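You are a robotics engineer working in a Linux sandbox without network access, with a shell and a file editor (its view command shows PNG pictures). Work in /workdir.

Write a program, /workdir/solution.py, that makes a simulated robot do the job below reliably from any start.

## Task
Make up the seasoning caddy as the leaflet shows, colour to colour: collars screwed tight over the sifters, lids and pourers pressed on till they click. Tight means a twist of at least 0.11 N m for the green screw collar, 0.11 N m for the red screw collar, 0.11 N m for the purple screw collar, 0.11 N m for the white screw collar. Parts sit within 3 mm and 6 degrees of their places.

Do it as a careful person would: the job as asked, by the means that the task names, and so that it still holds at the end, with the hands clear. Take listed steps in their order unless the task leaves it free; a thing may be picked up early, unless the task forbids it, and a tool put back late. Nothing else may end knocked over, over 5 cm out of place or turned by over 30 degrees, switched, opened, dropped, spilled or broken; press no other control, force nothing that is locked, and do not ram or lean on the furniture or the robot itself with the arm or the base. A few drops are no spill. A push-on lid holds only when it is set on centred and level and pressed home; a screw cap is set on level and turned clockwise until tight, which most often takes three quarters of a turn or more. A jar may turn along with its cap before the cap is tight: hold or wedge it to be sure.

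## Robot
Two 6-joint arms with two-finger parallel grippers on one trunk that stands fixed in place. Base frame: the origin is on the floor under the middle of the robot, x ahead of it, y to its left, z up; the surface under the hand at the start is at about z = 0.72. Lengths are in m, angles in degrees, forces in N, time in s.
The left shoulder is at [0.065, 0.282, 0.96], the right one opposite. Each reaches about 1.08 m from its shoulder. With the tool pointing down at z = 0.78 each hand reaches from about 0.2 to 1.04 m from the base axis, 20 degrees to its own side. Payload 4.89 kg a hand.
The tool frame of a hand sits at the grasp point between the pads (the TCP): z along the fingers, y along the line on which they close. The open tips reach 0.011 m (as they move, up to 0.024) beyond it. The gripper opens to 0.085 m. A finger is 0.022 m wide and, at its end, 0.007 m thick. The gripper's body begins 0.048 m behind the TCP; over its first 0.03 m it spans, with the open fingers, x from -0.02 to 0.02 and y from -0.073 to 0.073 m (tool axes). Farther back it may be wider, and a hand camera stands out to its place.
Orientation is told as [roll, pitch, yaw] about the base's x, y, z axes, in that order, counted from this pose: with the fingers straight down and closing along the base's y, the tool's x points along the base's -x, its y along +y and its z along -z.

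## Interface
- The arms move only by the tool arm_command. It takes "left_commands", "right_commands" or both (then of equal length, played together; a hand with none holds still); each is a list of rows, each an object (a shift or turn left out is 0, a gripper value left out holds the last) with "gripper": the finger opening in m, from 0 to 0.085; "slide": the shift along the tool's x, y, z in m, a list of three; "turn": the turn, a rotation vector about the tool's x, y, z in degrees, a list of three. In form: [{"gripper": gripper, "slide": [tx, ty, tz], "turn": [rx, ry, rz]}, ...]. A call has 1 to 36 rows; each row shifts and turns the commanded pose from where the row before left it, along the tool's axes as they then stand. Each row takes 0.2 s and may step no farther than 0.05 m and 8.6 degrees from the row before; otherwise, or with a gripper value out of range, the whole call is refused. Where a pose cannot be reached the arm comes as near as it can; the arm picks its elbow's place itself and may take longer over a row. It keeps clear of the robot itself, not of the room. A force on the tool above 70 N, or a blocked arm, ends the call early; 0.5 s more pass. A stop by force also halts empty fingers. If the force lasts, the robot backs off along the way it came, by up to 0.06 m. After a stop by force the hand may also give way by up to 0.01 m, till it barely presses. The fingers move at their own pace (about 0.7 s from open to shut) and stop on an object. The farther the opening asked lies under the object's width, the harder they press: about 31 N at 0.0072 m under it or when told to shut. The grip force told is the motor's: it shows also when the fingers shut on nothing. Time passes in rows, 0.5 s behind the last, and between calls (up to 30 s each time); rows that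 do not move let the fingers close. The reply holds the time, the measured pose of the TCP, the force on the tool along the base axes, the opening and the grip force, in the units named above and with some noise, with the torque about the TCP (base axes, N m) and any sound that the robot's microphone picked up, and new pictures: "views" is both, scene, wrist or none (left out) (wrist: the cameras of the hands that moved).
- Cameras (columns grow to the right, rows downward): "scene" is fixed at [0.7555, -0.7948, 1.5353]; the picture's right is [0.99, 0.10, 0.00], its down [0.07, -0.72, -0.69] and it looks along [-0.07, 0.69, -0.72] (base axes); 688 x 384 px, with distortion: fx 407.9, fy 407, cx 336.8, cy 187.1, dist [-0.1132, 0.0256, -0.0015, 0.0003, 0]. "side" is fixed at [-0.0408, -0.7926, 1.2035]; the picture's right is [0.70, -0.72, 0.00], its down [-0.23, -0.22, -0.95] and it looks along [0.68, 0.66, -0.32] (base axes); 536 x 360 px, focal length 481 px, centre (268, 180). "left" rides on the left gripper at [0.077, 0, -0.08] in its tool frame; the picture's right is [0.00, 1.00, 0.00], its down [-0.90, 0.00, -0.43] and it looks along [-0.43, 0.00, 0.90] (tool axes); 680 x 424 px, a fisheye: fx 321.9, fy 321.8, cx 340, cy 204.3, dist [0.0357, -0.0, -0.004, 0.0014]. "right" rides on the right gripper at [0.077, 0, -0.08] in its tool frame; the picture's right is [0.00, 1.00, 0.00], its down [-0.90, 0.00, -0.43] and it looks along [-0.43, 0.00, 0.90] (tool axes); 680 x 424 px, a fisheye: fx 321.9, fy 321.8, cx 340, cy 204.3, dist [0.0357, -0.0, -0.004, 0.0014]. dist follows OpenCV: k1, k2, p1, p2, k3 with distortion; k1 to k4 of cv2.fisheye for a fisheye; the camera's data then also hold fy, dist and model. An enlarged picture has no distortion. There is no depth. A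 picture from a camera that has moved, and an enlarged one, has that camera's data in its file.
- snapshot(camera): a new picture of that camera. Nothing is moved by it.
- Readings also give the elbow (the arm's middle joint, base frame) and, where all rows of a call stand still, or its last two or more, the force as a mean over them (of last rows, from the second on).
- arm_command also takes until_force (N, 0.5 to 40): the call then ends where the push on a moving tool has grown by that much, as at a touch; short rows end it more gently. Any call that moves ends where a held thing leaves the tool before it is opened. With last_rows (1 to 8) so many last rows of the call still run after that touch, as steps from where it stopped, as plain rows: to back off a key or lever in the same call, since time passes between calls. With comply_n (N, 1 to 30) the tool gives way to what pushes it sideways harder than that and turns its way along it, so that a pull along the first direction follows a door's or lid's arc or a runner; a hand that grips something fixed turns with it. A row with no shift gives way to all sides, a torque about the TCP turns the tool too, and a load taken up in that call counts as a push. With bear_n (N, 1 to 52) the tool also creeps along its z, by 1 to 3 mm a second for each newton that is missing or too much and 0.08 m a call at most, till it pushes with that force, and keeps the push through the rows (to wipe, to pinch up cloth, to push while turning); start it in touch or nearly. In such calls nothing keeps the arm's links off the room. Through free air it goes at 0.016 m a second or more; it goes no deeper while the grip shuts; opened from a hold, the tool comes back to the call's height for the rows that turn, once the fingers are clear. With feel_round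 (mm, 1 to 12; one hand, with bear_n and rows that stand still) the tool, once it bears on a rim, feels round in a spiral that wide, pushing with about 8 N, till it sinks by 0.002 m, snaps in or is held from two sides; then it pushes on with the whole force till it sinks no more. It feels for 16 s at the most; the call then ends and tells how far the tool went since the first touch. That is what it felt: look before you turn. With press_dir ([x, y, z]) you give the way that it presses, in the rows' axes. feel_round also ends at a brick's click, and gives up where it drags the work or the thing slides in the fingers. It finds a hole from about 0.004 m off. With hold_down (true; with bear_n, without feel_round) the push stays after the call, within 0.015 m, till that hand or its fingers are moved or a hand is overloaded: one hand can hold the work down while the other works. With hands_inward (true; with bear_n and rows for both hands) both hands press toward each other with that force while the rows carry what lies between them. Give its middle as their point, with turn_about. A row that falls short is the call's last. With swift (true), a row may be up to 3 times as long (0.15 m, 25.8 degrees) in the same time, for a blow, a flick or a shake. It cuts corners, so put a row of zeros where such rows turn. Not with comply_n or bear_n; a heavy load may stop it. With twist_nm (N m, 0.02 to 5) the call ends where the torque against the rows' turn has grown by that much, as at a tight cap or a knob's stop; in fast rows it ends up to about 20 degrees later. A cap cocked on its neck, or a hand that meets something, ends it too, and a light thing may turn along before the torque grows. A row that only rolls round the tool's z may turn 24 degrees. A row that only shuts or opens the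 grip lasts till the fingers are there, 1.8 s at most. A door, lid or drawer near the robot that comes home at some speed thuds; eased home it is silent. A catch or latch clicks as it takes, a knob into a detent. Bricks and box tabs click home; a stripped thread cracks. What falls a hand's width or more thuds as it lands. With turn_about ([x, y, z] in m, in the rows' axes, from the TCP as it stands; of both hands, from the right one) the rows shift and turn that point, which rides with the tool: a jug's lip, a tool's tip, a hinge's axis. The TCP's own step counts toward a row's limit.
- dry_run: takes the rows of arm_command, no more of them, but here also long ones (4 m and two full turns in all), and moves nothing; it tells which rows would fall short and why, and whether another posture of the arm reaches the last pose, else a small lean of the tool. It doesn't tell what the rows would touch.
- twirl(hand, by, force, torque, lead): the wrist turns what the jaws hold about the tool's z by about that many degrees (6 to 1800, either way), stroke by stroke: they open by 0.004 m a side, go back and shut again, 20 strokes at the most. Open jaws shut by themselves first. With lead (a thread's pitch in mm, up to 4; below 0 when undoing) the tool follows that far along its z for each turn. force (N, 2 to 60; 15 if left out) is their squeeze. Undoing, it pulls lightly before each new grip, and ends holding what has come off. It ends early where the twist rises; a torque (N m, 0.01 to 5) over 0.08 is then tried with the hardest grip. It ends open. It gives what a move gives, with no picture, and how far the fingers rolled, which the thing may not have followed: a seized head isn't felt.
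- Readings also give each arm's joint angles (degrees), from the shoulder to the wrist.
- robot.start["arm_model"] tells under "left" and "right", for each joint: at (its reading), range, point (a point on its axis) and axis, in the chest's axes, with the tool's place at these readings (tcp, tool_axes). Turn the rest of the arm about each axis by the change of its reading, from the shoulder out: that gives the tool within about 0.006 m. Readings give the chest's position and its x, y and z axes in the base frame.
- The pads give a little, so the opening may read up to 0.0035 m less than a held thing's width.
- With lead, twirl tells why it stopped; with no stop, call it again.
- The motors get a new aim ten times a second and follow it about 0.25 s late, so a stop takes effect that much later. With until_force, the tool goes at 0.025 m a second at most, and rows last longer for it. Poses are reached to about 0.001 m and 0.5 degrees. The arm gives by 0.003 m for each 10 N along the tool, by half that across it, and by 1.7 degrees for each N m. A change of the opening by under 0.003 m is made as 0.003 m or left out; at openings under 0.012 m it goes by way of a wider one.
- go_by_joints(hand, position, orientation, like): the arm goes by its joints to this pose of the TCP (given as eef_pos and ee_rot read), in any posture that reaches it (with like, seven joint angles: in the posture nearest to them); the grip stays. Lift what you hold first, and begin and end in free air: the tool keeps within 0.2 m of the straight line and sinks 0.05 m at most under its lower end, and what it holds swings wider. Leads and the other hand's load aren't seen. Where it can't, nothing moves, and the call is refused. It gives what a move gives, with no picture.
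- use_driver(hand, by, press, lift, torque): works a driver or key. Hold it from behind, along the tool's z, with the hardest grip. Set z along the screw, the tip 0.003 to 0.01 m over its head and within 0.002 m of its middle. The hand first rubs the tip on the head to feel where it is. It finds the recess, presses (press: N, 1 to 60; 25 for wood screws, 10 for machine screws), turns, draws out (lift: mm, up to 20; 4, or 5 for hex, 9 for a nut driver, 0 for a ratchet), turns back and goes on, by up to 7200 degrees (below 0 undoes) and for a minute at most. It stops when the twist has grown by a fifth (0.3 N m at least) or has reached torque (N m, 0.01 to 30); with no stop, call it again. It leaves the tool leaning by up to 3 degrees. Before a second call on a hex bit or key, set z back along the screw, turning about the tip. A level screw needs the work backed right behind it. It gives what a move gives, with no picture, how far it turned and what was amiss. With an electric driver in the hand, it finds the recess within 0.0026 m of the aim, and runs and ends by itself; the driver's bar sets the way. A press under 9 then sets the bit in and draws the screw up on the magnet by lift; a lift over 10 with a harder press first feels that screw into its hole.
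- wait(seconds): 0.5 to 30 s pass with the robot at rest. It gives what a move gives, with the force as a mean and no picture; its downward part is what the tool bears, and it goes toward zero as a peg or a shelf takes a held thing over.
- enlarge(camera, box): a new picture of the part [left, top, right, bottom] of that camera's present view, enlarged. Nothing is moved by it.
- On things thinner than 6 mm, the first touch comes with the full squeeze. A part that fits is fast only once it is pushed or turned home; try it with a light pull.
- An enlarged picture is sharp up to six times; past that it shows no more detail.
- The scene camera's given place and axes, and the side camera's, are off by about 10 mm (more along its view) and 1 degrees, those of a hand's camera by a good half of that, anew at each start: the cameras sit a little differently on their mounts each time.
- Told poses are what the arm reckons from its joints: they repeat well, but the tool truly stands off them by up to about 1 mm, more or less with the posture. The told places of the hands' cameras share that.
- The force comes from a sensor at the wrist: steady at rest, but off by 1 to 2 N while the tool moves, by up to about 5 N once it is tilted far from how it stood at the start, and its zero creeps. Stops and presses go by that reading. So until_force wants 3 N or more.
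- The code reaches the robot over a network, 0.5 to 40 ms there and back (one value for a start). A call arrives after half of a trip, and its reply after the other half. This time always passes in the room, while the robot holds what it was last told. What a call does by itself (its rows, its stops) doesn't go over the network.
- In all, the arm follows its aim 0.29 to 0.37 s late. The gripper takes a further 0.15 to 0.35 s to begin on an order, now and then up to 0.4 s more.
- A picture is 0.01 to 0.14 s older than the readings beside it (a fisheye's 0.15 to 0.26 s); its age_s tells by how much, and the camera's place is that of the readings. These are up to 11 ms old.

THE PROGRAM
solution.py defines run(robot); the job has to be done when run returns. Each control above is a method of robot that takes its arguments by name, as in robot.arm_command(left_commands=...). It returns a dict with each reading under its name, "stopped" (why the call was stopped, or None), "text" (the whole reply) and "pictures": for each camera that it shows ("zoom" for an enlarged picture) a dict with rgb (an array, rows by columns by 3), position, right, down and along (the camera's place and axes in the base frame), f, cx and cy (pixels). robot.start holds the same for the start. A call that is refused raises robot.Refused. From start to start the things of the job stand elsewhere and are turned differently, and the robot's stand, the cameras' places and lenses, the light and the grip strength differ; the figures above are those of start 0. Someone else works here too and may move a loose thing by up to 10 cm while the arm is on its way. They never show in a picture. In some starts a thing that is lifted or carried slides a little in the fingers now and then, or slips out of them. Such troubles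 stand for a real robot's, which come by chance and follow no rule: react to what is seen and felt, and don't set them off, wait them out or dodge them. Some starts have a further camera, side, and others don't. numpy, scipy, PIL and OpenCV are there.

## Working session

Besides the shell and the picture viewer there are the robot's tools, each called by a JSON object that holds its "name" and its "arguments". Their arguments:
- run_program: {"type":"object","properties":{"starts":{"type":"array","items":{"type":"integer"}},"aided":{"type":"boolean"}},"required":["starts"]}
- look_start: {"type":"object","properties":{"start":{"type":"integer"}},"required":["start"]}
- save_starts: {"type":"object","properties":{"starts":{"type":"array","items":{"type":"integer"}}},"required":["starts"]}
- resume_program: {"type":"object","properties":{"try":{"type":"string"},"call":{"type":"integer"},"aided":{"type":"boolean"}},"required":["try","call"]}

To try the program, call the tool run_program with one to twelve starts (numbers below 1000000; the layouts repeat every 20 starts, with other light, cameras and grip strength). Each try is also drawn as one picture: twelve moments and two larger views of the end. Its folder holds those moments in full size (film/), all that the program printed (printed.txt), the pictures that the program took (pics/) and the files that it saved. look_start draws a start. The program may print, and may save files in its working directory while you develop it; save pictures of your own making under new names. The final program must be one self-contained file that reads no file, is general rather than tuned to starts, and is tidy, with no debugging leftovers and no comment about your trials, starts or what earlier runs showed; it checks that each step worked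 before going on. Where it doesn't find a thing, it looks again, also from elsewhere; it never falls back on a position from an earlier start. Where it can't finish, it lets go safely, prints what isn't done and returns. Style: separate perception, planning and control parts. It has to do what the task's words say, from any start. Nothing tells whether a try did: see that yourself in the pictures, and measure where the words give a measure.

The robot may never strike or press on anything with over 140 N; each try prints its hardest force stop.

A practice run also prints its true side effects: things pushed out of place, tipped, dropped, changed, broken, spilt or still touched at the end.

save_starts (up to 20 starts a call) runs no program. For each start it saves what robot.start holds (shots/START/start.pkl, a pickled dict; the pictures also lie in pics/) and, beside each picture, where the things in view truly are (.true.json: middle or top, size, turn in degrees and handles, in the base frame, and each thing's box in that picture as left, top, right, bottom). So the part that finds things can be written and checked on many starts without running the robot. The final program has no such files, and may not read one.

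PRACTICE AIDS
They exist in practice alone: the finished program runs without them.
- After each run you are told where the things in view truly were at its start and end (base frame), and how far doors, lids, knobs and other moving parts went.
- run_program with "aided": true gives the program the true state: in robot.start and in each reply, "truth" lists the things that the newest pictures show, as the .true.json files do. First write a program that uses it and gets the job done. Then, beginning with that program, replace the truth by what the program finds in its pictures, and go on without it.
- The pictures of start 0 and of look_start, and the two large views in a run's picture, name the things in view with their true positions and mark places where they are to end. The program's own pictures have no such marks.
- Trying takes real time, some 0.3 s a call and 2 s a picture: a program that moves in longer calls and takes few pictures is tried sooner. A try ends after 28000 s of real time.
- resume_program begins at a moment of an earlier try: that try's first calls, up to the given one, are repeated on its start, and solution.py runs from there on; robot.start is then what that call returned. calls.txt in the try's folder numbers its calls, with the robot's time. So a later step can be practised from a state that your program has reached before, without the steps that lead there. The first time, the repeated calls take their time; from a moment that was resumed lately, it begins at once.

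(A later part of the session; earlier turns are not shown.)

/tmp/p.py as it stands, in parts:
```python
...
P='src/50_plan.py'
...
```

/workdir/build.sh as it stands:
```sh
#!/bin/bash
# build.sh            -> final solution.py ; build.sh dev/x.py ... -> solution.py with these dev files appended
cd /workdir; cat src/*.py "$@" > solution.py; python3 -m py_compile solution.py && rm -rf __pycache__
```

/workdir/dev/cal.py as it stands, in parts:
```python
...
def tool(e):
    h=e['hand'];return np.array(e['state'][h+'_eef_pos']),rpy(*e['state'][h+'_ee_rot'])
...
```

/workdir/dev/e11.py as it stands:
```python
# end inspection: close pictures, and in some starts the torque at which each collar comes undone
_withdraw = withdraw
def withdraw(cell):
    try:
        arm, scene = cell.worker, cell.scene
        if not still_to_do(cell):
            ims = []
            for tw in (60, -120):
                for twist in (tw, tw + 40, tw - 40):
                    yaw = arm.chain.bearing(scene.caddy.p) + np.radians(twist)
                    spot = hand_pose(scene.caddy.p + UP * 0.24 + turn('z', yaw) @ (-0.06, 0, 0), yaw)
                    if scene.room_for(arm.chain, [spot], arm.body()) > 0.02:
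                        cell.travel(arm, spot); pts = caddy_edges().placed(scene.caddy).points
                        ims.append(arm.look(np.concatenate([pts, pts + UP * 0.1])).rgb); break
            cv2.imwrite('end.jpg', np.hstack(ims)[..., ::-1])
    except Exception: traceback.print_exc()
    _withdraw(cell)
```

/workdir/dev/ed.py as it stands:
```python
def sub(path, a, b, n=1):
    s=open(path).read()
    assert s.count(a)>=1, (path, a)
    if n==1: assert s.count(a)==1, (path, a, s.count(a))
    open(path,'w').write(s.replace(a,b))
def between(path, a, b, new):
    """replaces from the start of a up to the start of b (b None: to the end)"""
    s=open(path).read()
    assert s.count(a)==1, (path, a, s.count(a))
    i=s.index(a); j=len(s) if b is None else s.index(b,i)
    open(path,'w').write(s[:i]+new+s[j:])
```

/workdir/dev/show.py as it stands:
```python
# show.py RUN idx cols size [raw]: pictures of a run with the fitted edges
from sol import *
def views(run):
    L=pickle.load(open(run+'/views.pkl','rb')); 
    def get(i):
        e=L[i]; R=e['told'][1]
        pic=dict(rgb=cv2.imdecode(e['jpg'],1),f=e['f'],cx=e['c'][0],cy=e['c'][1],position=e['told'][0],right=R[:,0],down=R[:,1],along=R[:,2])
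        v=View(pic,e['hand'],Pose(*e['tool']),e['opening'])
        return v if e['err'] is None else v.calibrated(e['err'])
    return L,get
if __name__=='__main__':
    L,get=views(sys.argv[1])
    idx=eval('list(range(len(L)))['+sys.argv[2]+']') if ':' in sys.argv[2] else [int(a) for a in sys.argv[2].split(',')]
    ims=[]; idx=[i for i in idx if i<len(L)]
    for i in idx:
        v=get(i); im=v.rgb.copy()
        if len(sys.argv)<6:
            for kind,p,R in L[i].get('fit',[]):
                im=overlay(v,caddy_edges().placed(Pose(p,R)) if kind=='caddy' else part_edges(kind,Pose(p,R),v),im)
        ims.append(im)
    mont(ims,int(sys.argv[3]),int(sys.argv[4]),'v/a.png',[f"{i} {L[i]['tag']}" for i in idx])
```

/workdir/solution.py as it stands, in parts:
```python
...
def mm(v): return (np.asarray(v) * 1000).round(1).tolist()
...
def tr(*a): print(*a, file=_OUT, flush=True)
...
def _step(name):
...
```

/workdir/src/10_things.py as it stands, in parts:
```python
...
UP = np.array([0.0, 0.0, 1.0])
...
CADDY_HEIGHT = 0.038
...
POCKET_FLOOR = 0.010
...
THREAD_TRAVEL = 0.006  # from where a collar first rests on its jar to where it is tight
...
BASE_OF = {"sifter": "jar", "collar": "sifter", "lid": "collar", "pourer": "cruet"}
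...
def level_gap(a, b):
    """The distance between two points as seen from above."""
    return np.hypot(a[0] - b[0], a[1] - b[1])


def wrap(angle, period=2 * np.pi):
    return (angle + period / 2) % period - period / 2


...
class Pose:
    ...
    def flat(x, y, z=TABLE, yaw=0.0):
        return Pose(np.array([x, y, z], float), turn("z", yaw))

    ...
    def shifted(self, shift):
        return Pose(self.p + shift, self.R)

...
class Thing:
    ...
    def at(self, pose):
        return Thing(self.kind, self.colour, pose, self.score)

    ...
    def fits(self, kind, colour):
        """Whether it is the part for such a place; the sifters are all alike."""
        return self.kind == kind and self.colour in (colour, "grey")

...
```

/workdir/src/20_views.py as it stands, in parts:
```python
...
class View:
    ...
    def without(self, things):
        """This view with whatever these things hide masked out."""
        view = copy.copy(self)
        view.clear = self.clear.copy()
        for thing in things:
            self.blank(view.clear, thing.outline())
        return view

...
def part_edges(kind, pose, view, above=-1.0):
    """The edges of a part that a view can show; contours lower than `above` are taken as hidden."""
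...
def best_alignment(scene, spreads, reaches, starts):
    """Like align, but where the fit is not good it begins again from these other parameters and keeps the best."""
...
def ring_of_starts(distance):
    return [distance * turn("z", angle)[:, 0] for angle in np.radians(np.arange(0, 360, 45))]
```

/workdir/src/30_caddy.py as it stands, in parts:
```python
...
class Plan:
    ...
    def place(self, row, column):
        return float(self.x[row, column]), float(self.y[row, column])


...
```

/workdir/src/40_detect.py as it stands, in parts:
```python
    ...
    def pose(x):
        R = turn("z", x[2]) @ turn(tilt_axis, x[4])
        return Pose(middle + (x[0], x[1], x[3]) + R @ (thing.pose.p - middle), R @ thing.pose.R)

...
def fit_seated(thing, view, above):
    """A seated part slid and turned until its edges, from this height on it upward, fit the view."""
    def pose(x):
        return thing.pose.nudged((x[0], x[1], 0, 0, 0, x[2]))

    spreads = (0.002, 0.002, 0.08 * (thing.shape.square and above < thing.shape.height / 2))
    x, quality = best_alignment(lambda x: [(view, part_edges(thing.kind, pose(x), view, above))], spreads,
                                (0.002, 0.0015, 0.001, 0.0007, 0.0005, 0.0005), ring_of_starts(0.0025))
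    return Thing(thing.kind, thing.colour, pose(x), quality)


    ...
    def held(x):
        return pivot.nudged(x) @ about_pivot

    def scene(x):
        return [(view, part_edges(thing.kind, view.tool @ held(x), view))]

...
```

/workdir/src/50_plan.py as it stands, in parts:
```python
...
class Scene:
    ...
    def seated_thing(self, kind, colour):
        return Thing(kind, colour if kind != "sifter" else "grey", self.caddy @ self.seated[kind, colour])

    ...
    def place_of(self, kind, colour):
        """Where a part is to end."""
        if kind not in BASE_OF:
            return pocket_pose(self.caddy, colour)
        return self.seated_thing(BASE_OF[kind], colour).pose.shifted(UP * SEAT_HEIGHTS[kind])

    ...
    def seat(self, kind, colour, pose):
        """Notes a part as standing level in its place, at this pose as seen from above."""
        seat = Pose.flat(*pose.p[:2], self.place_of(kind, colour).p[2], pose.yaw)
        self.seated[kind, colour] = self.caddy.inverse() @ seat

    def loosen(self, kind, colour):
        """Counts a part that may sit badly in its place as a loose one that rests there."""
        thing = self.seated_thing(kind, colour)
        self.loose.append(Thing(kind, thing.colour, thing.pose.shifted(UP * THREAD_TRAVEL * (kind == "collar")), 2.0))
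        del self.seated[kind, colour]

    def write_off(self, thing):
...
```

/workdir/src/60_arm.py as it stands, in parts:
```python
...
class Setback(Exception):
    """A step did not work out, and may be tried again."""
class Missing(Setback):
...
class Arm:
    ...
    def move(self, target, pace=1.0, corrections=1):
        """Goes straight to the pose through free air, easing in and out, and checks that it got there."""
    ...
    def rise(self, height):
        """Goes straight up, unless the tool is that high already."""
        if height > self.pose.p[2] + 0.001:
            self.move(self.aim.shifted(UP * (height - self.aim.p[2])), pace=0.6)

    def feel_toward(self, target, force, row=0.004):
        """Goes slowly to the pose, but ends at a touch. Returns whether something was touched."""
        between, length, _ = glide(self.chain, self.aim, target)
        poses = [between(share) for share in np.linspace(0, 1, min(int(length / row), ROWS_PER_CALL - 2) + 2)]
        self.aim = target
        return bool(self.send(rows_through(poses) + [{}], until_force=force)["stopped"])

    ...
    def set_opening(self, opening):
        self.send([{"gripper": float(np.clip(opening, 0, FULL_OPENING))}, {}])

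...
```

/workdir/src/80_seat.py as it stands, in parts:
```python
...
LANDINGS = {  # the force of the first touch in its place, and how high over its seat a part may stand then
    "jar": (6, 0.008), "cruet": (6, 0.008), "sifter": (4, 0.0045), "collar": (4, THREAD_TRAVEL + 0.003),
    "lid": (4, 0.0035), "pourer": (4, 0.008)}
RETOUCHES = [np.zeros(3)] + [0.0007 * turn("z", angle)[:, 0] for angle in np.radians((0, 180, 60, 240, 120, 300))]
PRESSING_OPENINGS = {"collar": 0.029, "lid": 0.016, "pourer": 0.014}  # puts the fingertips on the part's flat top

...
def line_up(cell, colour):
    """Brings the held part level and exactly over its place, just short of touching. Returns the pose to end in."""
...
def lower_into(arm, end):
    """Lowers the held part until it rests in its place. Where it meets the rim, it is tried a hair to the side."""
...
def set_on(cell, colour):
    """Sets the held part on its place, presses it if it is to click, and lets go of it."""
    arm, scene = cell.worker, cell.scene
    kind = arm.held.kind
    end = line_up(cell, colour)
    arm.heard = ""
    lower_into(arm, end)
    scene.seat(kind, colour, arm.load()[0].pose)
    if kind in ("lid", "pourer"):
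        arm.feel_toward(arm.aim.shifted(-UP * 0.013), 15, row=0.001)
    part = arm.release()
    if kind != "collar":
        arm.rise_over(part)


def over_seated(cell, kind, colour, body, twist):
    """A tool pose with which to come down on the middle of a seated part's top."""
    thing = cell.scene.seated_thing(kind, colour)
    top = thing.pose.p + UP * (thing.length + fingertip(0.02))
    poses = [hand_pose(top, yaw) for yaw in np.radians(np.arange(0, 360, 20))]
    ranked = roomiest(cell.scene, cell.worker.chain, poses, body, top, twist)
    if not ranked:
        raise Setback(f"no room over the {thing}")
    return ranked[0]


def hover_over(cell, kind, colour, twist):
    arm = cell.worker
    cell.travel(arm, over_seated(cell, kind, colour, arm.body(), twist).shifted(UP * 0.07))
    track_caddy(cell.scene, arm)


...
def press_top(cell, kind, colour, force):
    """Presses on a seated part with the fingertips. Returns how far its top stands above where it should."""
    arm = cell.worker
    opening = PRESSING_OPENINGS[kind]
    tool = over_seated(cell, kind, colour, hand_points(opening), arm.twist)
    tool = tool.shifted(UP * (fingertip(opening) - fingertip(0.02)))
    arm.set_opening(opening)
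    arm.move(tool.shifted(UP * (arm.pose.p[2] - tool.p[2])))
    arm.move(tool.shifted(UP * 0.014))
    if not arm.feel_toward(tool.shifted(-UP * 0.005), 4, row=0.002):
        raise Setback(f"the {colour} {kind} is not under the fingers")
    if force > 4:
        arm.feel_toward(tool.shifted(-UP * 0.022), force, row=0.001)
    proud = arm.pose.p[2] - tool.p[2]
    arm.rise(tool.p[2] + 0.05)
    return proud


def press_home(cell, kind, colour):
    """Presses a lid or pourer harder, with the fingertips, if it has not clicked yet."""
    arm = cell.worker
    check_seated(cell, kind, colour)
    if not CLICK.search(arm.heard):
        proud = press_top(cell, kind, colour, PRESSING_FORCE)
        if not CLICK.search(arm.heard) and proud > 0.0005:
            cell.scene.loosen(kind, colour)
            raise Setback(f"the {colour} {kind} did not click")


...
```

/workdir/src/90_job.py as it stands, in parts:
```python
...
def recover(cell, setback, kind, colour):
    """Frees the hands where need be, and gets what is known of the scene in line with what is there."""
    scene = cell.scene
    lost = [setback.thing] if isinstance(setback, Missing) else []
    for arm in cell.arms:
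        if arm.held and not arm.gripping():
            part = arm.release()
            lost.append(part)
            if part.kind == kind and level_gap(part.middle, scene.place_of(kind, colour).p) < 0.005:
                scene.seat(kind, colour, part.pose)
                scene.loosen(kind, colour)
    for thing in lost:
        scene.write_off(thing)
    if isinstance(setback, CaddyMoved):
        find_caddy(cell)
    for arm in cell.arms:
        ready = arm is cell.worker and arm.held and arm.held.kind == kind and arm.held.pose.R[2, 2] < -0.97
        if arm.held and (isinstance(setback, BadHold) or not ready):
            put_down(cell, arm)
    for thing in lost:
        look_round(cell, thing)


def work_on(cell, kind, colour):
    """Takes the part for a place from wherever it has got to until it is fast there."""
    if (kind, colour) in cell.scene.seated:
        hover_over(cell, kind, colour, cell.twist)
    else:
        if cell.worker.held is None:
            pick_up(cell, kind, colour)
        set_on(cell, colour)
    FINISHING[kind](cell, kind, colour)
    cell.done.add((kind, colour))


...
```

```bash
cd /workdir; grep -n "work_on sifter white" runs/031_start93/trace.txt | head -3; awk '/work_on sifter white/{f=1} f' runs/031_start93/trace.txt | cut -c1-250 | head -70
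```

```text
49:# 301.9 work_on sifter white
58:# 340.3 work_on sifter white
64:# 356.6 work_on sifter white
# 301.9 work_on sifter white
# 301.9 take right sifter ([700.1, 20.6, 749.4], -90, 'lean', 0)
 pic 56 table sifter [699.9, 20.2, 720.0] d [-0.2, -0.4] 0.0 q 0.97
 pic 57 table sifter [699.9, 19.6, 720.0] d [-0.0, -0.7] 0.0 q 0.98
 pic 58 hand sifter [-0.3, 0.3, 29.4] d [-0.1, 0.3, 0.0] [0.0, 0.0, 0.0] q 0.96 w 0.0369
    327.0 arm_command {} [706.1, -232.7, 900.2] F [0.7, -0.3, -0.4] T [0.02, 0.08, 0.0] w 0.0281 ['stopped in row 8 (right hand): the held thing left the tool']
# 327.0 recover the right arm was stopped: stopped in row 8 (right hand): the held thing left the tool; the commanded pose is now the measured one sifter white
# 328.5 look_round sifter
  loose 16 ['brown pourer(l) 0.788 -0.134 0.96', 'yellow pourer(l) 0.659 -0.468 0.98', 'yellow cruet 0.942 -0.420 1.08', 'brown cruet 0.657 -0.358 1.09', 'purple collar 0.917 0.188 1.10', 'white collar 0.513 -0.028 1.15', 'green collar 0.741 0.197 1.
# 340.3 work_on sifter white
# 340.3 take right sifter ([706.5, -232.4, 837.4], 15, 'lean', 0)
 pic 62 table sifter [704.7, -231.7, 808.0] d [-1.8, 0.7] 0.0 q 0.68
# 346.7 recover the sifter is not where it was sifter white
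# 346.7 look_round sifter
  loose 15 ['brown pourer(l) 0.788 -0.134 0.95', 'yellow pourer(l) 0.659 -0.468 0.98', 'yellow cruet 0.942 -0.420 1.08', 'brown cruet 0.657 -0.358 1.09', 'purple collar 0.917 0.188 1.10', 'white collar 0.513 -0.028 1.15', 'green collar 0.741 0.197 1.
# 356.6 work_on sifter white
# 356.6 take right sifter ([802.0, 60.4, 749.4], 90, 'lean', 0)
 pic 66 table sifter [801.4, 61.0, 720.0] d [-0.7, 0.6] 0.0 q 0.98
 pic 67 table sifter [801.0, 61.3, 720.0] d [-0.3, 0.3] 0.0 q 0.93
 pic 68 hand sifter [0.4, 0.1, 29.7] d [0.1, 0.1, 0.0] [0.0, 0.0, 0.0] q 0.96 w 0.0372
 pic 69 caddy [664.7, -149.6] d [-0.2, 0.0] 0.0 q 0.74
 pic 70 hand sifter [0.4, 0.2, 29.7] d [-0.0, 0.0, 0.0] [0.0, 0.0, 0.0] q 0.98 w 0.0372
 pic 71 top white jar [705.5, -231.3, 730.0] d [-0.5, 0.5] 0.0 q 0.44
 pic 72 hand sifter [0.3, 0.1, 29.7] d [-0.0, -0.0, 0.0] [0.0, 0.0, 0.0] q 0.99 w 0.0372
    386.9 arm_command {'until_force': 4} [706.0, -231.2, 848.4] F [0.2, 0.2, 1.2] T [-0.02, 0.06, -0.01] w 0.0372 ['stopped in row 3 (right hand): UF']
    389.1 arm_command {'until_force': 4} [706.6, -230.3, 848.4] F [0.5, 0.0, -0.2] T [0.02, 0.06, 0.0] w 0.0372 ['stopped in row 3 (right hand): UF']
    391.3 arm_command {'until_force': 4} [704.5, -230.9, 848.4] F [0.7, -0.1, -0.2] T [0.02, 0.11, 0.01] w 0.0372 ['stopped in row 3 (right hand): UF']
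    393.4 arm_command {'until_force': 4} [706.6, -229.9, 848.3] F [0.6, 0.2, 0.6] T [-0.06, 0.1, 0.0] w 0.0372 ['stopped in row 3 (right hand): UF']
    395.5 arm_command {'until_force': 4} [705.5, -231.7, 848.6] F [0.4, -0.1, 0.3] T [-0.02, 0.04, 0.0] w 0.0372 ['stopped in row 3 (right hand): UF']
    397.7 arm_command {'until_force': 4} [705.5, -230.3, 848.4] F [0.6, 0.1, -0.3] T [-0.01, 0.06, -0.01] w 0.0372 ['stopped in row 3 (right hand): UF']
    399.9 arm_command {'until_force': 4} [705.5, -231.7, 848.5] F [0.7, 0.5, 0.4] T [-0.05, 0.08, 0.0] w 0.0372 ['stopped in row 3 (right hand): UF']
# 399.9 recover the sifter did not go into its place sifter white
# 399.9 put_down right
 pic 73 hand sifter [0.3, 0.2, 29.7] d [0.0, 0.0, 0.0] [0.0, 0.0, 0.0] q 0.94 w 0.0372
    416.3 arm_command {'until_force': 4} [468.3, -236.3, 749.7] F [0.4, -0.2, 0.4] T [0.04, 0.01, 0.02] w 0.0372 ['stopped in row 11 (right hand): UF']
# 419.1 work_on sifter white
# 419.1 take right sifter ([468.2, -235.9, 749.4], -30, 'lean', 0)
 pic 74 table sifter [467.8, -235.5, 720.0] d [-0.4, 0.4] 0.0 q 0.99
 pic 75 table sifter [467.6, -235.8, 720.0] d [-0.2, -0.3] 0.0 q 0.99
 pic 76 hand sifter [-0.0, 0.1, 29.5] d [-0.1, 0.1, 0.0] [0.0, 0.0, 0.0] q 0.94 w 0.0372
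 pic 77 caddy [664.6, -149.6] d [-0.1, -0.0] 0.1 q 0.93
 pic 78 hand sifter [-0.1, 0.2, 29.5] d [-0.1, 0.1, 0.0] [0.0, 0.0, 0.0] q 0.97 w 0.0372
 pic 79 top white jar [706.3, -232.5, 730.0] d [0.8, -1.3] 0.0 q 0.47
 pic 80 hand sifter [0.1, 0.1, 29.5] d [0.2, -0.1, 0.0] [0.0, 0.0, 0.0] q 0.95 w 0.0372
    446.7 arm_command {'until_force': 4} [705.9, -232.6, 848.0] F [0.4, -0.1, 0.7] T [0.05, 0.07, -0.01] w 0.0372 ['stopped in row 4 (right hand): UF']
    449.0 arm_command {'until_force': 4} [707.4, -232.1, 848.1] F [0.6, -0.2, -0.1] T [0.05, 0.08, -0.01] w 0.0372 ['stopped in row 4 (right hand): UF']
    451.2 arm_command {'until_force': 4} [705.5, -233.3, 848.2] F [0.5, 0.2, -0.1] T [-0.02, 0.06, -0.01] w 0.0372 ['stopped in row 3 (right hand): UF']
    453.4 arm_command {'until_force': 4} [706.0, -232.5, 848.0] F [0.1, 0.0, 0.0] T [0.0, -0.02, -0.01] w 0.0372 ['stopped in row 3 (right hand): UF']
    455.6 arm_command {'until_force': 4} [706.0, -232.9, 848.4] F [0.8, 0.4, -0.3] T [-0.03, 0.09, -0.01] w 0.0372 ['stopped in row 4 (right hand): UF']
    457.8 arm_command {'until_force': 4} [706.5, -232.5, 848.1] F [0.5, -0.5, 0.2] T [0.07, 0.05, -0.01] w 0.0372 ['stopped in row 3 (right hand): UF']
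    460.0 arm_command {'until_force': 4} [706.6, -232.7, 848.2] F [0.4, 0.0, 0.0] T [0.0, 0.05, 0.0] w 0.0372 ['stopped in row 4 (right hand): UF']
# 460.0 recover the sifter did not go into its place sifter white
# 460.0 put_down right
 pic 81 hand sifter [-0.2, 0.1, 29.5] d [-0.3, 0.0, 0.0] [0.0, 0.0, 0.0] q 0.89 w 0.0372
    474.2 arm_command {'until_force': 4} [468.2, -236.2, 749.4] F [0.6, 0.0, 1.1] T [0.05, 0.06, 0.0] w 0.0372 ['stopped in row 11 (right hand): UF']
# 476.8 work_on sifter white
# 476.8 take right sifter ([468.3, -236.1, 749.4], 55, 'lean', 0)
 pic 82 table sifter [468.0, -236.2, 720.0] d [-0.3, -0.1] 0.0 q 0.07
# 482.2 recover the sifter is not where it was sifter white
# 482.2 look_round sifter
  loose 15 ['sifter 0.441 -0.304 1.17', 'brown pourer(l) 0.788 -0.134 0.95', 'yellow pourer(l) 0.659 -0.468 0.98', 'yellow cruet 0.942 -0.420 1.08', 'brown cruet 0.657 -0.358 1.09', 'purple collar 0.917 0.188 1.10', 'white collar 0.513 -0.028 1.15', 
# 493.0 work_on sifter white
# 498.7 take left sifter ([894.4, 105.1, 749.4], -105, 'lean', 0)
 pic 86 table sifter [895.1, 104.4, 720.0] d [0.7, -0.7] 0.0 q 0.99
 pic 87 table sifter [895.0, 104.1, 720.0] d [-0.0, -0.3] 0.0 q 0.99
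 pic 88 hand sifter [-0.2, 1.0, 29.5] d [-1.1, 1.0, 0.0] [0.0, 0.0, 0.0] q 0.88 w 0.0376
# 516.2 put_down left 0.0
 pic 89 hand sifter [-0.3, 1.1, 29.5] d [-0.1, 0.1, 0.0] [0.0, 0.0, 0.0] q 0.92 w 0.0376
    530.7 arm_command {'until_force': 4} [467.4, 84.0, 750.1] F [0.7, 0.1, 0.3] T [-0.02, 0.08, -0.01] w 0.0376 ['stopped in row 11 (left hand): UF']
# 540.5 take right sifter ([468.5, 84.2, 749.4], 25, 'lean', 0)
```

```bash
cd /workdir && grep -A4 "square_up" runs/031_start92/trace.txt | grep "jar\|square" | cut -c1-150; grep -n "caddy" runs/031_start88/trace.txt | head -8 | cut -c1-160; grep "calibrate" runs/031_start88/trace.txt
```

```text
# 629.6 square_up white
 pic 100 top white jar [655.8, -232.5, 730.0] d [1.2, -0.8] -1.8 q 0.87
# 706.1 square_up white
 pic 102 top white jar [656.1, -233.3, 730.0] d [1.5, -1.6] -2.7 q 0.87
 pic 103 top white jar [655.8, -233.4, 730.0] d [1.1, -1.6] 0.2 q 0.82
# 832.2 square_up purple
 pic 112 top purple jar [658.5, -69.0, 730.0] d [2.0, -0.3] -3.4 q 0.94
 pic 113 top purple jar [658.5, -68.9, 730.0] d [1.9, -0.3] -0.0 q 0.94
# 924.7 square_up purple
 pic 115 top purple jar [658.1, -69.0, 730.0] d [1.5, -0.3] -2.2 q 0.88
 pic 116 top purple jar [658.6, -68.0, 730.0] d [2.1, 0.6] 0.0 q 0.86
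# 1074.9 square_up red
 pic 130 top red jar [572.3, -231.1, 730.0] d [-0.5, 0.8] -4.1 q 0.77
 pic 131 top red jar [572.0, -230.9, 730.0] d [-0.7, 1.1] -0.0 q 0.85
# 1166.6 square_up red
 pic 133 top red jar [573.0, -231.1, 730.0] d [0.3, 0.8] -1.2 q 0.59
# 1274.0 square_up green
 pic 142 top green jar [577.3, -67.1, 730.0] d [1.6, 0.6] -4.2 q 0.83
 pic 143 top green jar [577.3, -67.0, 730.0] d [1.6, 0.6] -0.2 q 0.86
# 1365.2 square_up green
 pic 145 top green jar [577.1, -66.6, 730.0] d [1.4, 1.0] -5.2 q 0.83
 pic 146 top green jar [576.8, -66.7, 730.0] d [1.1, 1.0] -0.2 q 0.85
6:# 144.5 find_caddy
7: pic 30 caddy [524.9, -33.8] d [-0.1, 0.4] -0.3 q 0.96
17: pic 43 caddy [524.9, -33.2] d [0.0, 0.3] -0.0 q 0.99
27: pic 50 caddy [525.0, -33.7] d [0.1, -0.5] 0.0 q 0.99
37: pic 57 caddy [524.8, -33.5] d [-0.2, 0.2] -0.0 q 0.99
47: pic 64 caddy [526.3, -33.7] d [1.5, -0.2] -0.0 q 0.88
58: pic 71 caddy [524.6, -34.1] d [-1.7, -0.3] 0.1 q 0.97
76: pic 83 caddy [525.1, -34.0] d [0.6, 0.1] 0.0 q 0.98
calibrate [-2.3, 3.2, 5.2] [0.27 0.12 0.44] [565.0, -50.2, 720.0] -89.98 q 0.97
calibrate [2.7, 3.3, -0.0] [ 0.02  0.38 -0.06] [564.9, -50.3, 720.0] -89.98 q 0.96
calibrate [-2.1, 3.4, 5.2] [0.3  0.1  0.44] [565.0, -50.2, 720.0] -89.98 q 0.55
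calibrate [-1.6, 3.1, 5.5] [0.21 0.   0.38] [524.9, -33.4, 720.0] -89.14 q 0.97
calibrate [-2.4, 2.2, 5.3] [0.1  0.13 0.36] [524.9, -33.5, 720.0] -89.14 q 0.97
```

```bash
cd /workdir && export PYTHONPATH=$PYTHONPATH:dev && cat dev/pick.py; python3 dev/pick.py 3 560 031_start93:62,62r,71 031_start92:130,133,133r
```

```text
# pick.py cols size RUN:idx,idx ...: pictures of several runs with the fitted edges
from st import *
ims=[];tags=[]
for spec in sys.argv[3:]:
    run,idx=spec.split(':'); L,get=views('runs/'+run)
    for i in idx.split(','):
        raw=i.endswith('r'); i=int(i.rstrip('r')); v=get(i); im=v.rgb.copy()
        for kind,p,R in ([] if raw else L[i].get('fit',[])):
            im=overlay(v,caddy_edges().placed(Pose(p,R)) if kind=='caddy' else part_edges(kind,Pose(p,R),v),im)
        ims.append(im); tags.append(f"{run[-2:]} {i} {L[i]['tag']}")
mont(ims,int(sys.argv[1]),int(sys.argv[2]),'v/a.png',tags)
```

View /workdir/v/a.png

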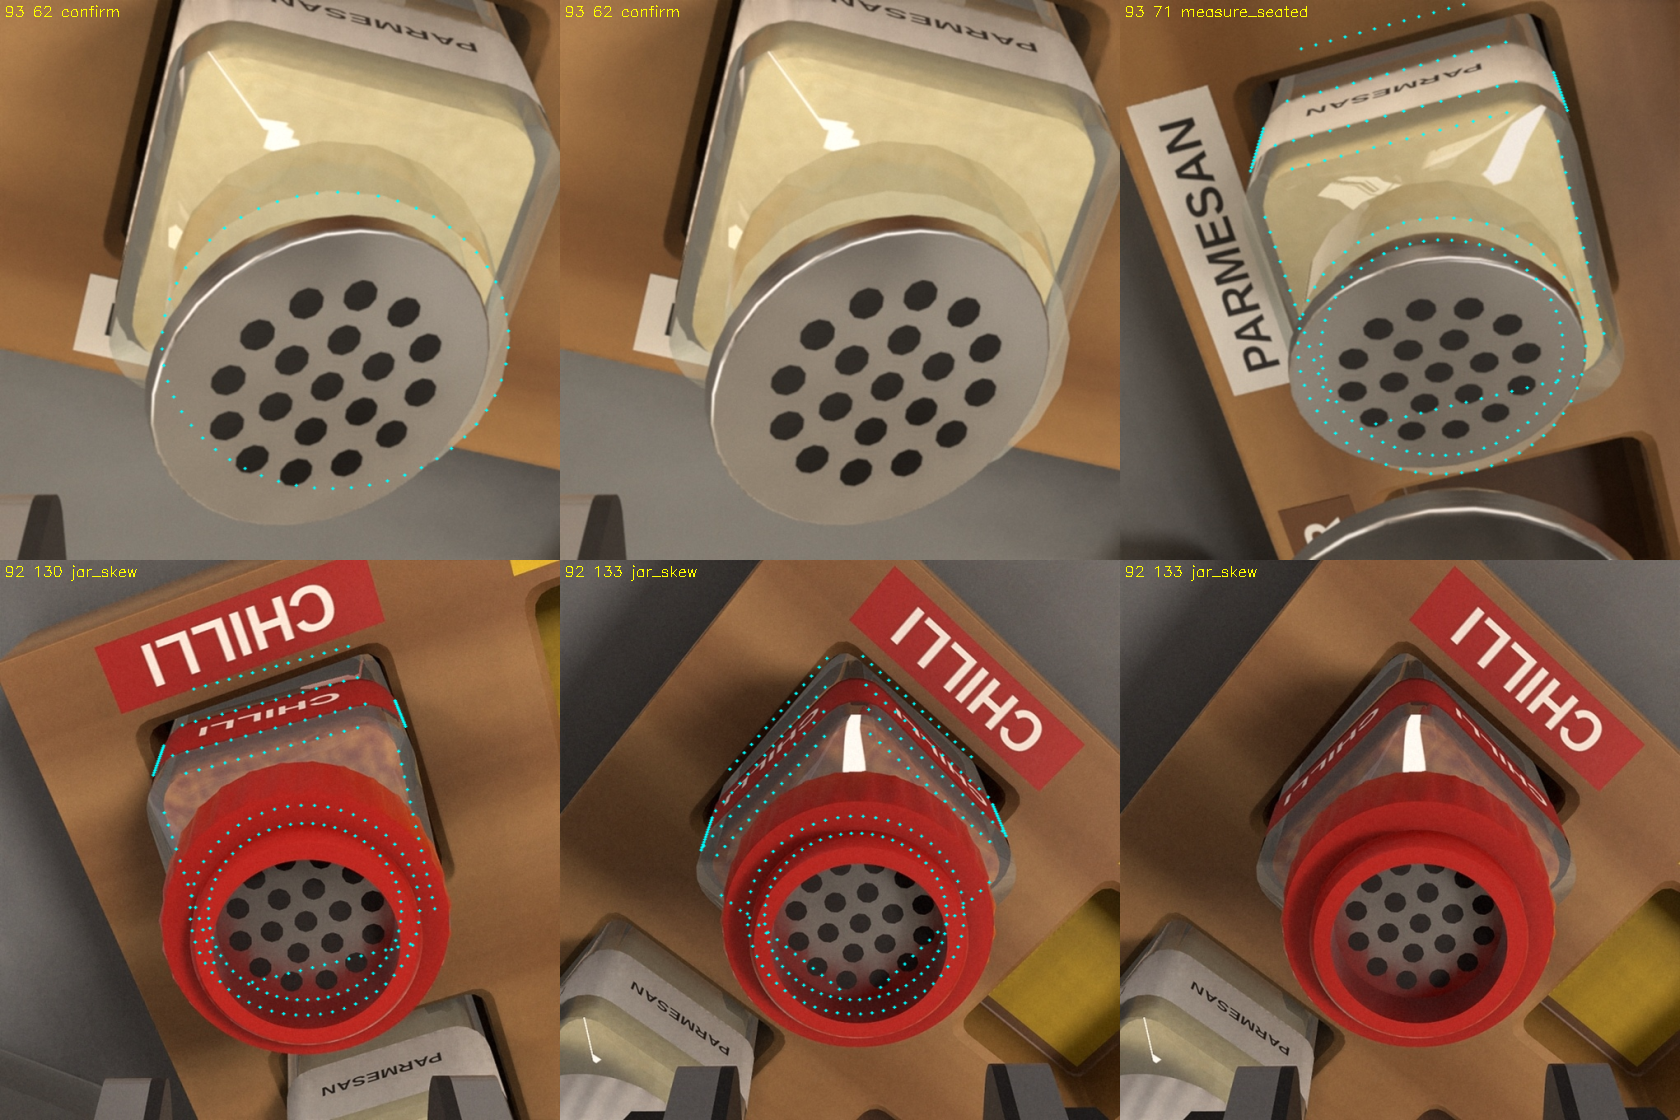

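```bash
cd /workdir && ls runs/031_start92/ | head -30; cat runs/031_start92/calls.txt | tail -3; ls runs/031_start92/film | head -20
```

```text
calls.txt
end.jpg
film
film.png
pics
printed.txt
rec_119.jpg
s_collar.pkl
s_cruet.pkl
s_jar.pkl
s_lid.pkl
s_pourer.pkl
s_sifter.pkl
s_survey.pkl
solution.py
trace.txt
views.pkl
1211 1922.9 s arm_command
1212 1927.3 s arm_command
1213 1928.3 s arm_command
00_0s.png
01_53s.png
02_114s.png
03_185s.png
04_258s.png
05_396s.png
06_590s.png
07_915s.png
08_1123s.png
09_1403s.png
10_1639s.png
11_1928s.png
```

```bash
cd /workdir && export PYTHONPATH=$PYTHONPATH:dev && cat > dev/t31.py <<'EOF'
# jar skew: refits from several yaws
from st import *
rows=[]
for run in sorted(glob.glob('runs/031_*')+glob.glob('runs/028_*')):
    L,get=views(run); caddy=None
    for i,e in enumerate(L):
        for k,p,R in e.get('fit',[]):
            if k=='caddy': caddy=Pose(p,R)
        if e['tag']!='jar_skew' or 'fit' not in e: continue
        k,p,R=e['fit'][0]; v=get(i); P=Pose(p,R)
        hide=[Thing('collar','red',P.shifted(UP*0.076))]
        v=v.without(hide); out=[]
        sk=wrap(P.yaw-caddy.yaw,np.pi/2)
        for a in (0,-5):
            f=fit_seated(Thing('jar','red',Pose.flat(*p,yaw=P.yaw-sk+np.radians(a))),v,CADDY_HEIGHT-POCKET_FLOOR)
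            out+=[np.degrees(wrap(f.pose.yaw-caddy.yaw,np.pi/2)),f.score]
        rows.append((run[-2:],i,np.degrees(sk),*out))
A=np.array([r[2:] for r in rows]); print(len(A),np.percentile(A[:,2],[1,5,25,50]))
for r in rows:
    if abs(r[3]-r[5])>1 or abs(r[2]-r[3])>1 or r[4]<0.65: print(r[:2],np.round(r[2:],2))
EOF
python3 dev/t31.py
```

```text
175 [0.68187106 0.72054182 0.77530444 0.83539171]
('92', 133) [-1.22 -1.77  0.55 -4.77  0.77]
```

```bash
cd /workdir && export PYTHONPATH=$PYTHONPATH:dev && python3 - <<'EOF'
from ed import *
sub('src/40_detect.py','''    x, quality = best_alignment(lambda x: [(view, part_edges(thing.kind, pose(x), view, above))], spreads,
                                (0.002, 0.0015, 0.001, 0.0007, 0.0005, 0.0005), ring_of_starts(0.0025))
''','''    starts = [UP * skew for skew in (-spreads[2], spreads[2]) if skew] + ring_of_starts(0.0025)
    x, quality = best_alignment(lambda x: [(view, part_edges(thing.kind, pose(x), view, above))], spreads,
                                (0.002, 0.0015, 0.001, 0.0007, 0.0005, 0.0005), starts)
''')
sub('src/50_plan.py','''    def loosen(self, kind, colour):
        """Counts a part that may sit badly in its place as a loose one that rests there."""
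        thing = self.seated_thing(kind, colour)
        self.loose.append(Thing(kind, thing.colour, thing.pose.shifted(UP * THREAD_TRAVEL * (kind == "collar")), 2.0))
        del self.seated[kind, colour]
''','''    def unseat(self, kind, colour):
        """Counts a part as no longer in its place, and returns it as it was thought to stand there."""
        thing = self.seated_thing(kind, colour)
        del self.seated[kind, colour]
        return thing

    def loosen(self, kind, colour, proud):
        """Counts a part that sits badly in its place as a loose one that rests there, this far above its seat."""
        thing = self.unseat(kind, colour)
        self.loose.append(Thing(kind, thing.colour, thing.pose.shifted(UP * proud), 2.0))
''')
p='src/80_seat.py'
sub(p,'''PRESSING_OPENINGS = {"collar": 0.029, "lid": 0.016, "pourer": 0.014}  # puts the fingertips on the part's flat top''',
 '''PRESSING_OPENINGS = {"sifter": 0.024, "collar": 0.029, "lid": 0.016, "pourer": 0.014}  # fingertips on its flat top''')
sub(p,'''    end = line_up(cell, colour)
    arm.heard = ""
    lower_into(arm, end)
''','''    arm.heard = ""
    lower_into(arm, line_up(cell, colour))
''')
sub(p,'''    thing = cell.scene.seated_thing(kind, colour)
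    del cell.scene.seated[kind, colour]
    raise Missing(thing)
''','''    raise Missing(cell.scene.unseat(kind, colour))
''')
sub(p,'''    arm.move(tool.shifted(UP * 0.014))
    if not arm.feel_toward(tool.shifted(-UP * 0.005), 4, row=0.002):
        raise Setback(f"the {colour} {kind} is not under the fingers")
''','''    arm.move(tool.shifted(UP * 0.022))
    if not arm.feel_toward(tool.shifted(-UP * 0.005), 4, row=0.002) or arm.pose.p[2] < tool.p[2] - 0.003:
        arm.rise(tool.p[2] + 0.05)
        raise Missing(cell.scene.unseat(kind, colour))
''')
sub(p,'''            cell.scene.loosen(kind, colour)
            raise Setback(f"the {colour} {kind} did not click")
''','''            cell.scene.loosen(kind, colour, proud)
            raise Setback(f"the {colour} {kind} did not click")
''')
sub(p,'''    cell.scene.loosen(kind, colour)
    raise Setback(f"the {colour} collar did not screw down")
''','''    cell.scene.loosen(kind, colour, THREAD_TRAVEL)
    raise Setback(f"the {colour} collar did not screw down")
''')
sub(p,'''def press_home(cell, kind, colour):''','''def level_out(cell, kind, colour):
    """Presses lightly on a part that may be cocked in its place. If it still stands high, it is to be set on anew."""
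    proud = press_top(cell, kind, colour, 8)
    if proud > LANDINGS[kind][1]:
        cell.scene.loosen(kind, colour, proud)
        raise Setback(f"the {kind} for the {colour} place sits badly")


def press_home(cell, kind, colour):''')
p='src/90_job.py'
sub(p,'''            if part.kind == kind and level_gap(part.middle, scene.place_of(kind, colour).p) < 0.005:
                scene.seat(kind, colour, part.pose)
                scene.loosen(kind, colour)
''','''            place = scene.place_of(kind, colour)
            if part.fits(kind, colour) and level_gap(part.middle, place.p) < 0.015:
                scene.seat(kind, colour, Pose(place.p, part.pose.R))
''')
sub(p,'''    """Frees the hands where need be, and gets what is known of the scene in line with what is there."""''',
'''    """Frees the hands where need be, and gets what is known of the scene in line with what is there.

    A part that has slipped out right over its place is taken to lie there, until it is felt for and looked at.
    """''')
sub(p,'''        hover_over(cell, kind, colour, cell.twist)
    else:''','''        hover_over(cell, kind, colour, cell.twist)
        if kind in BASE_OF:
            level_out(cell, kind, colour)
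    else:''')
EOF
./build.sh; awk 'length>120' src/*.py; grep -n "loosen\|unseat" src/*.py
```

```text
src/50_plan.py:132:    def unseat(self, kind, colour):
src/50_plan.py:138:    def loosen(self, kind, colour, proud):
src/50_plan.py:140:        thing = self.unseat(kind, colour)
src/80_seat.py:104:    raise Missing(cell.scene.unseat(kind, colour))
src/80_seat.py:118:        raise Missing(cell.scene.unseat(kind, colour))
src/80_seat.py:130:        cell.scene.loosen(kind, colour, proud)
src/80_seat.py:141:            cell.scene.loosen(kind, colour, proud)
src/80_seat.py:188:    cell.scene.loosen(kind, colour, THREAD_TRAVEL)
```

```bash
cd /workdir && export PYTHONPATH=$PYTHONPATH:dev && cat > dev/e14.py <<'EOF'
# lets parts fall over their places, to see how the program goes on from there
import random
_RNG = {}
_DROPPED = set()
_line_up = line_up
def line_up(cell, colour):
    end = _line_up(cell, colour)
    arm = cell.worker; kind = arm.held.kind
    rng = _RNG.setdefault(0, random.Random(int(cell.scene.caddy.p[0] * 1e6)))
    chance = {'jar': 0.12, 'cruet': 0.2, 'sifter': 0.5, 'collar': 0.5, 'lid': 0.5, 'pourer': 0.5}[kind]
    if (kind, colour) not in _DROPPED and rng.random() < chance:
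        _DROPPED.add((kind, colour))
        up = rng.choice((0.003, 0.003, 0.02, 0.05)); off = np.array([rng.gauss(0, 0.0012), rng.gauss(0, 0.0012), up])
        arm.move(arm.aim.shifted(off)); tr('DROP', kind, colour, mm(off))
        arm.set_opening(arm.held_width + 0.004); arm.robot.wait(seconds=0.5); arm.set_opening(arm.held_width - 0.009)
        raise Setback(f'DROP {kind} {colour} {up}')
    return end
_step('level_out')
EOF
./build.sh dev/hook.py dev/e11.py dev/e14.py
```

```text
(no output)
```

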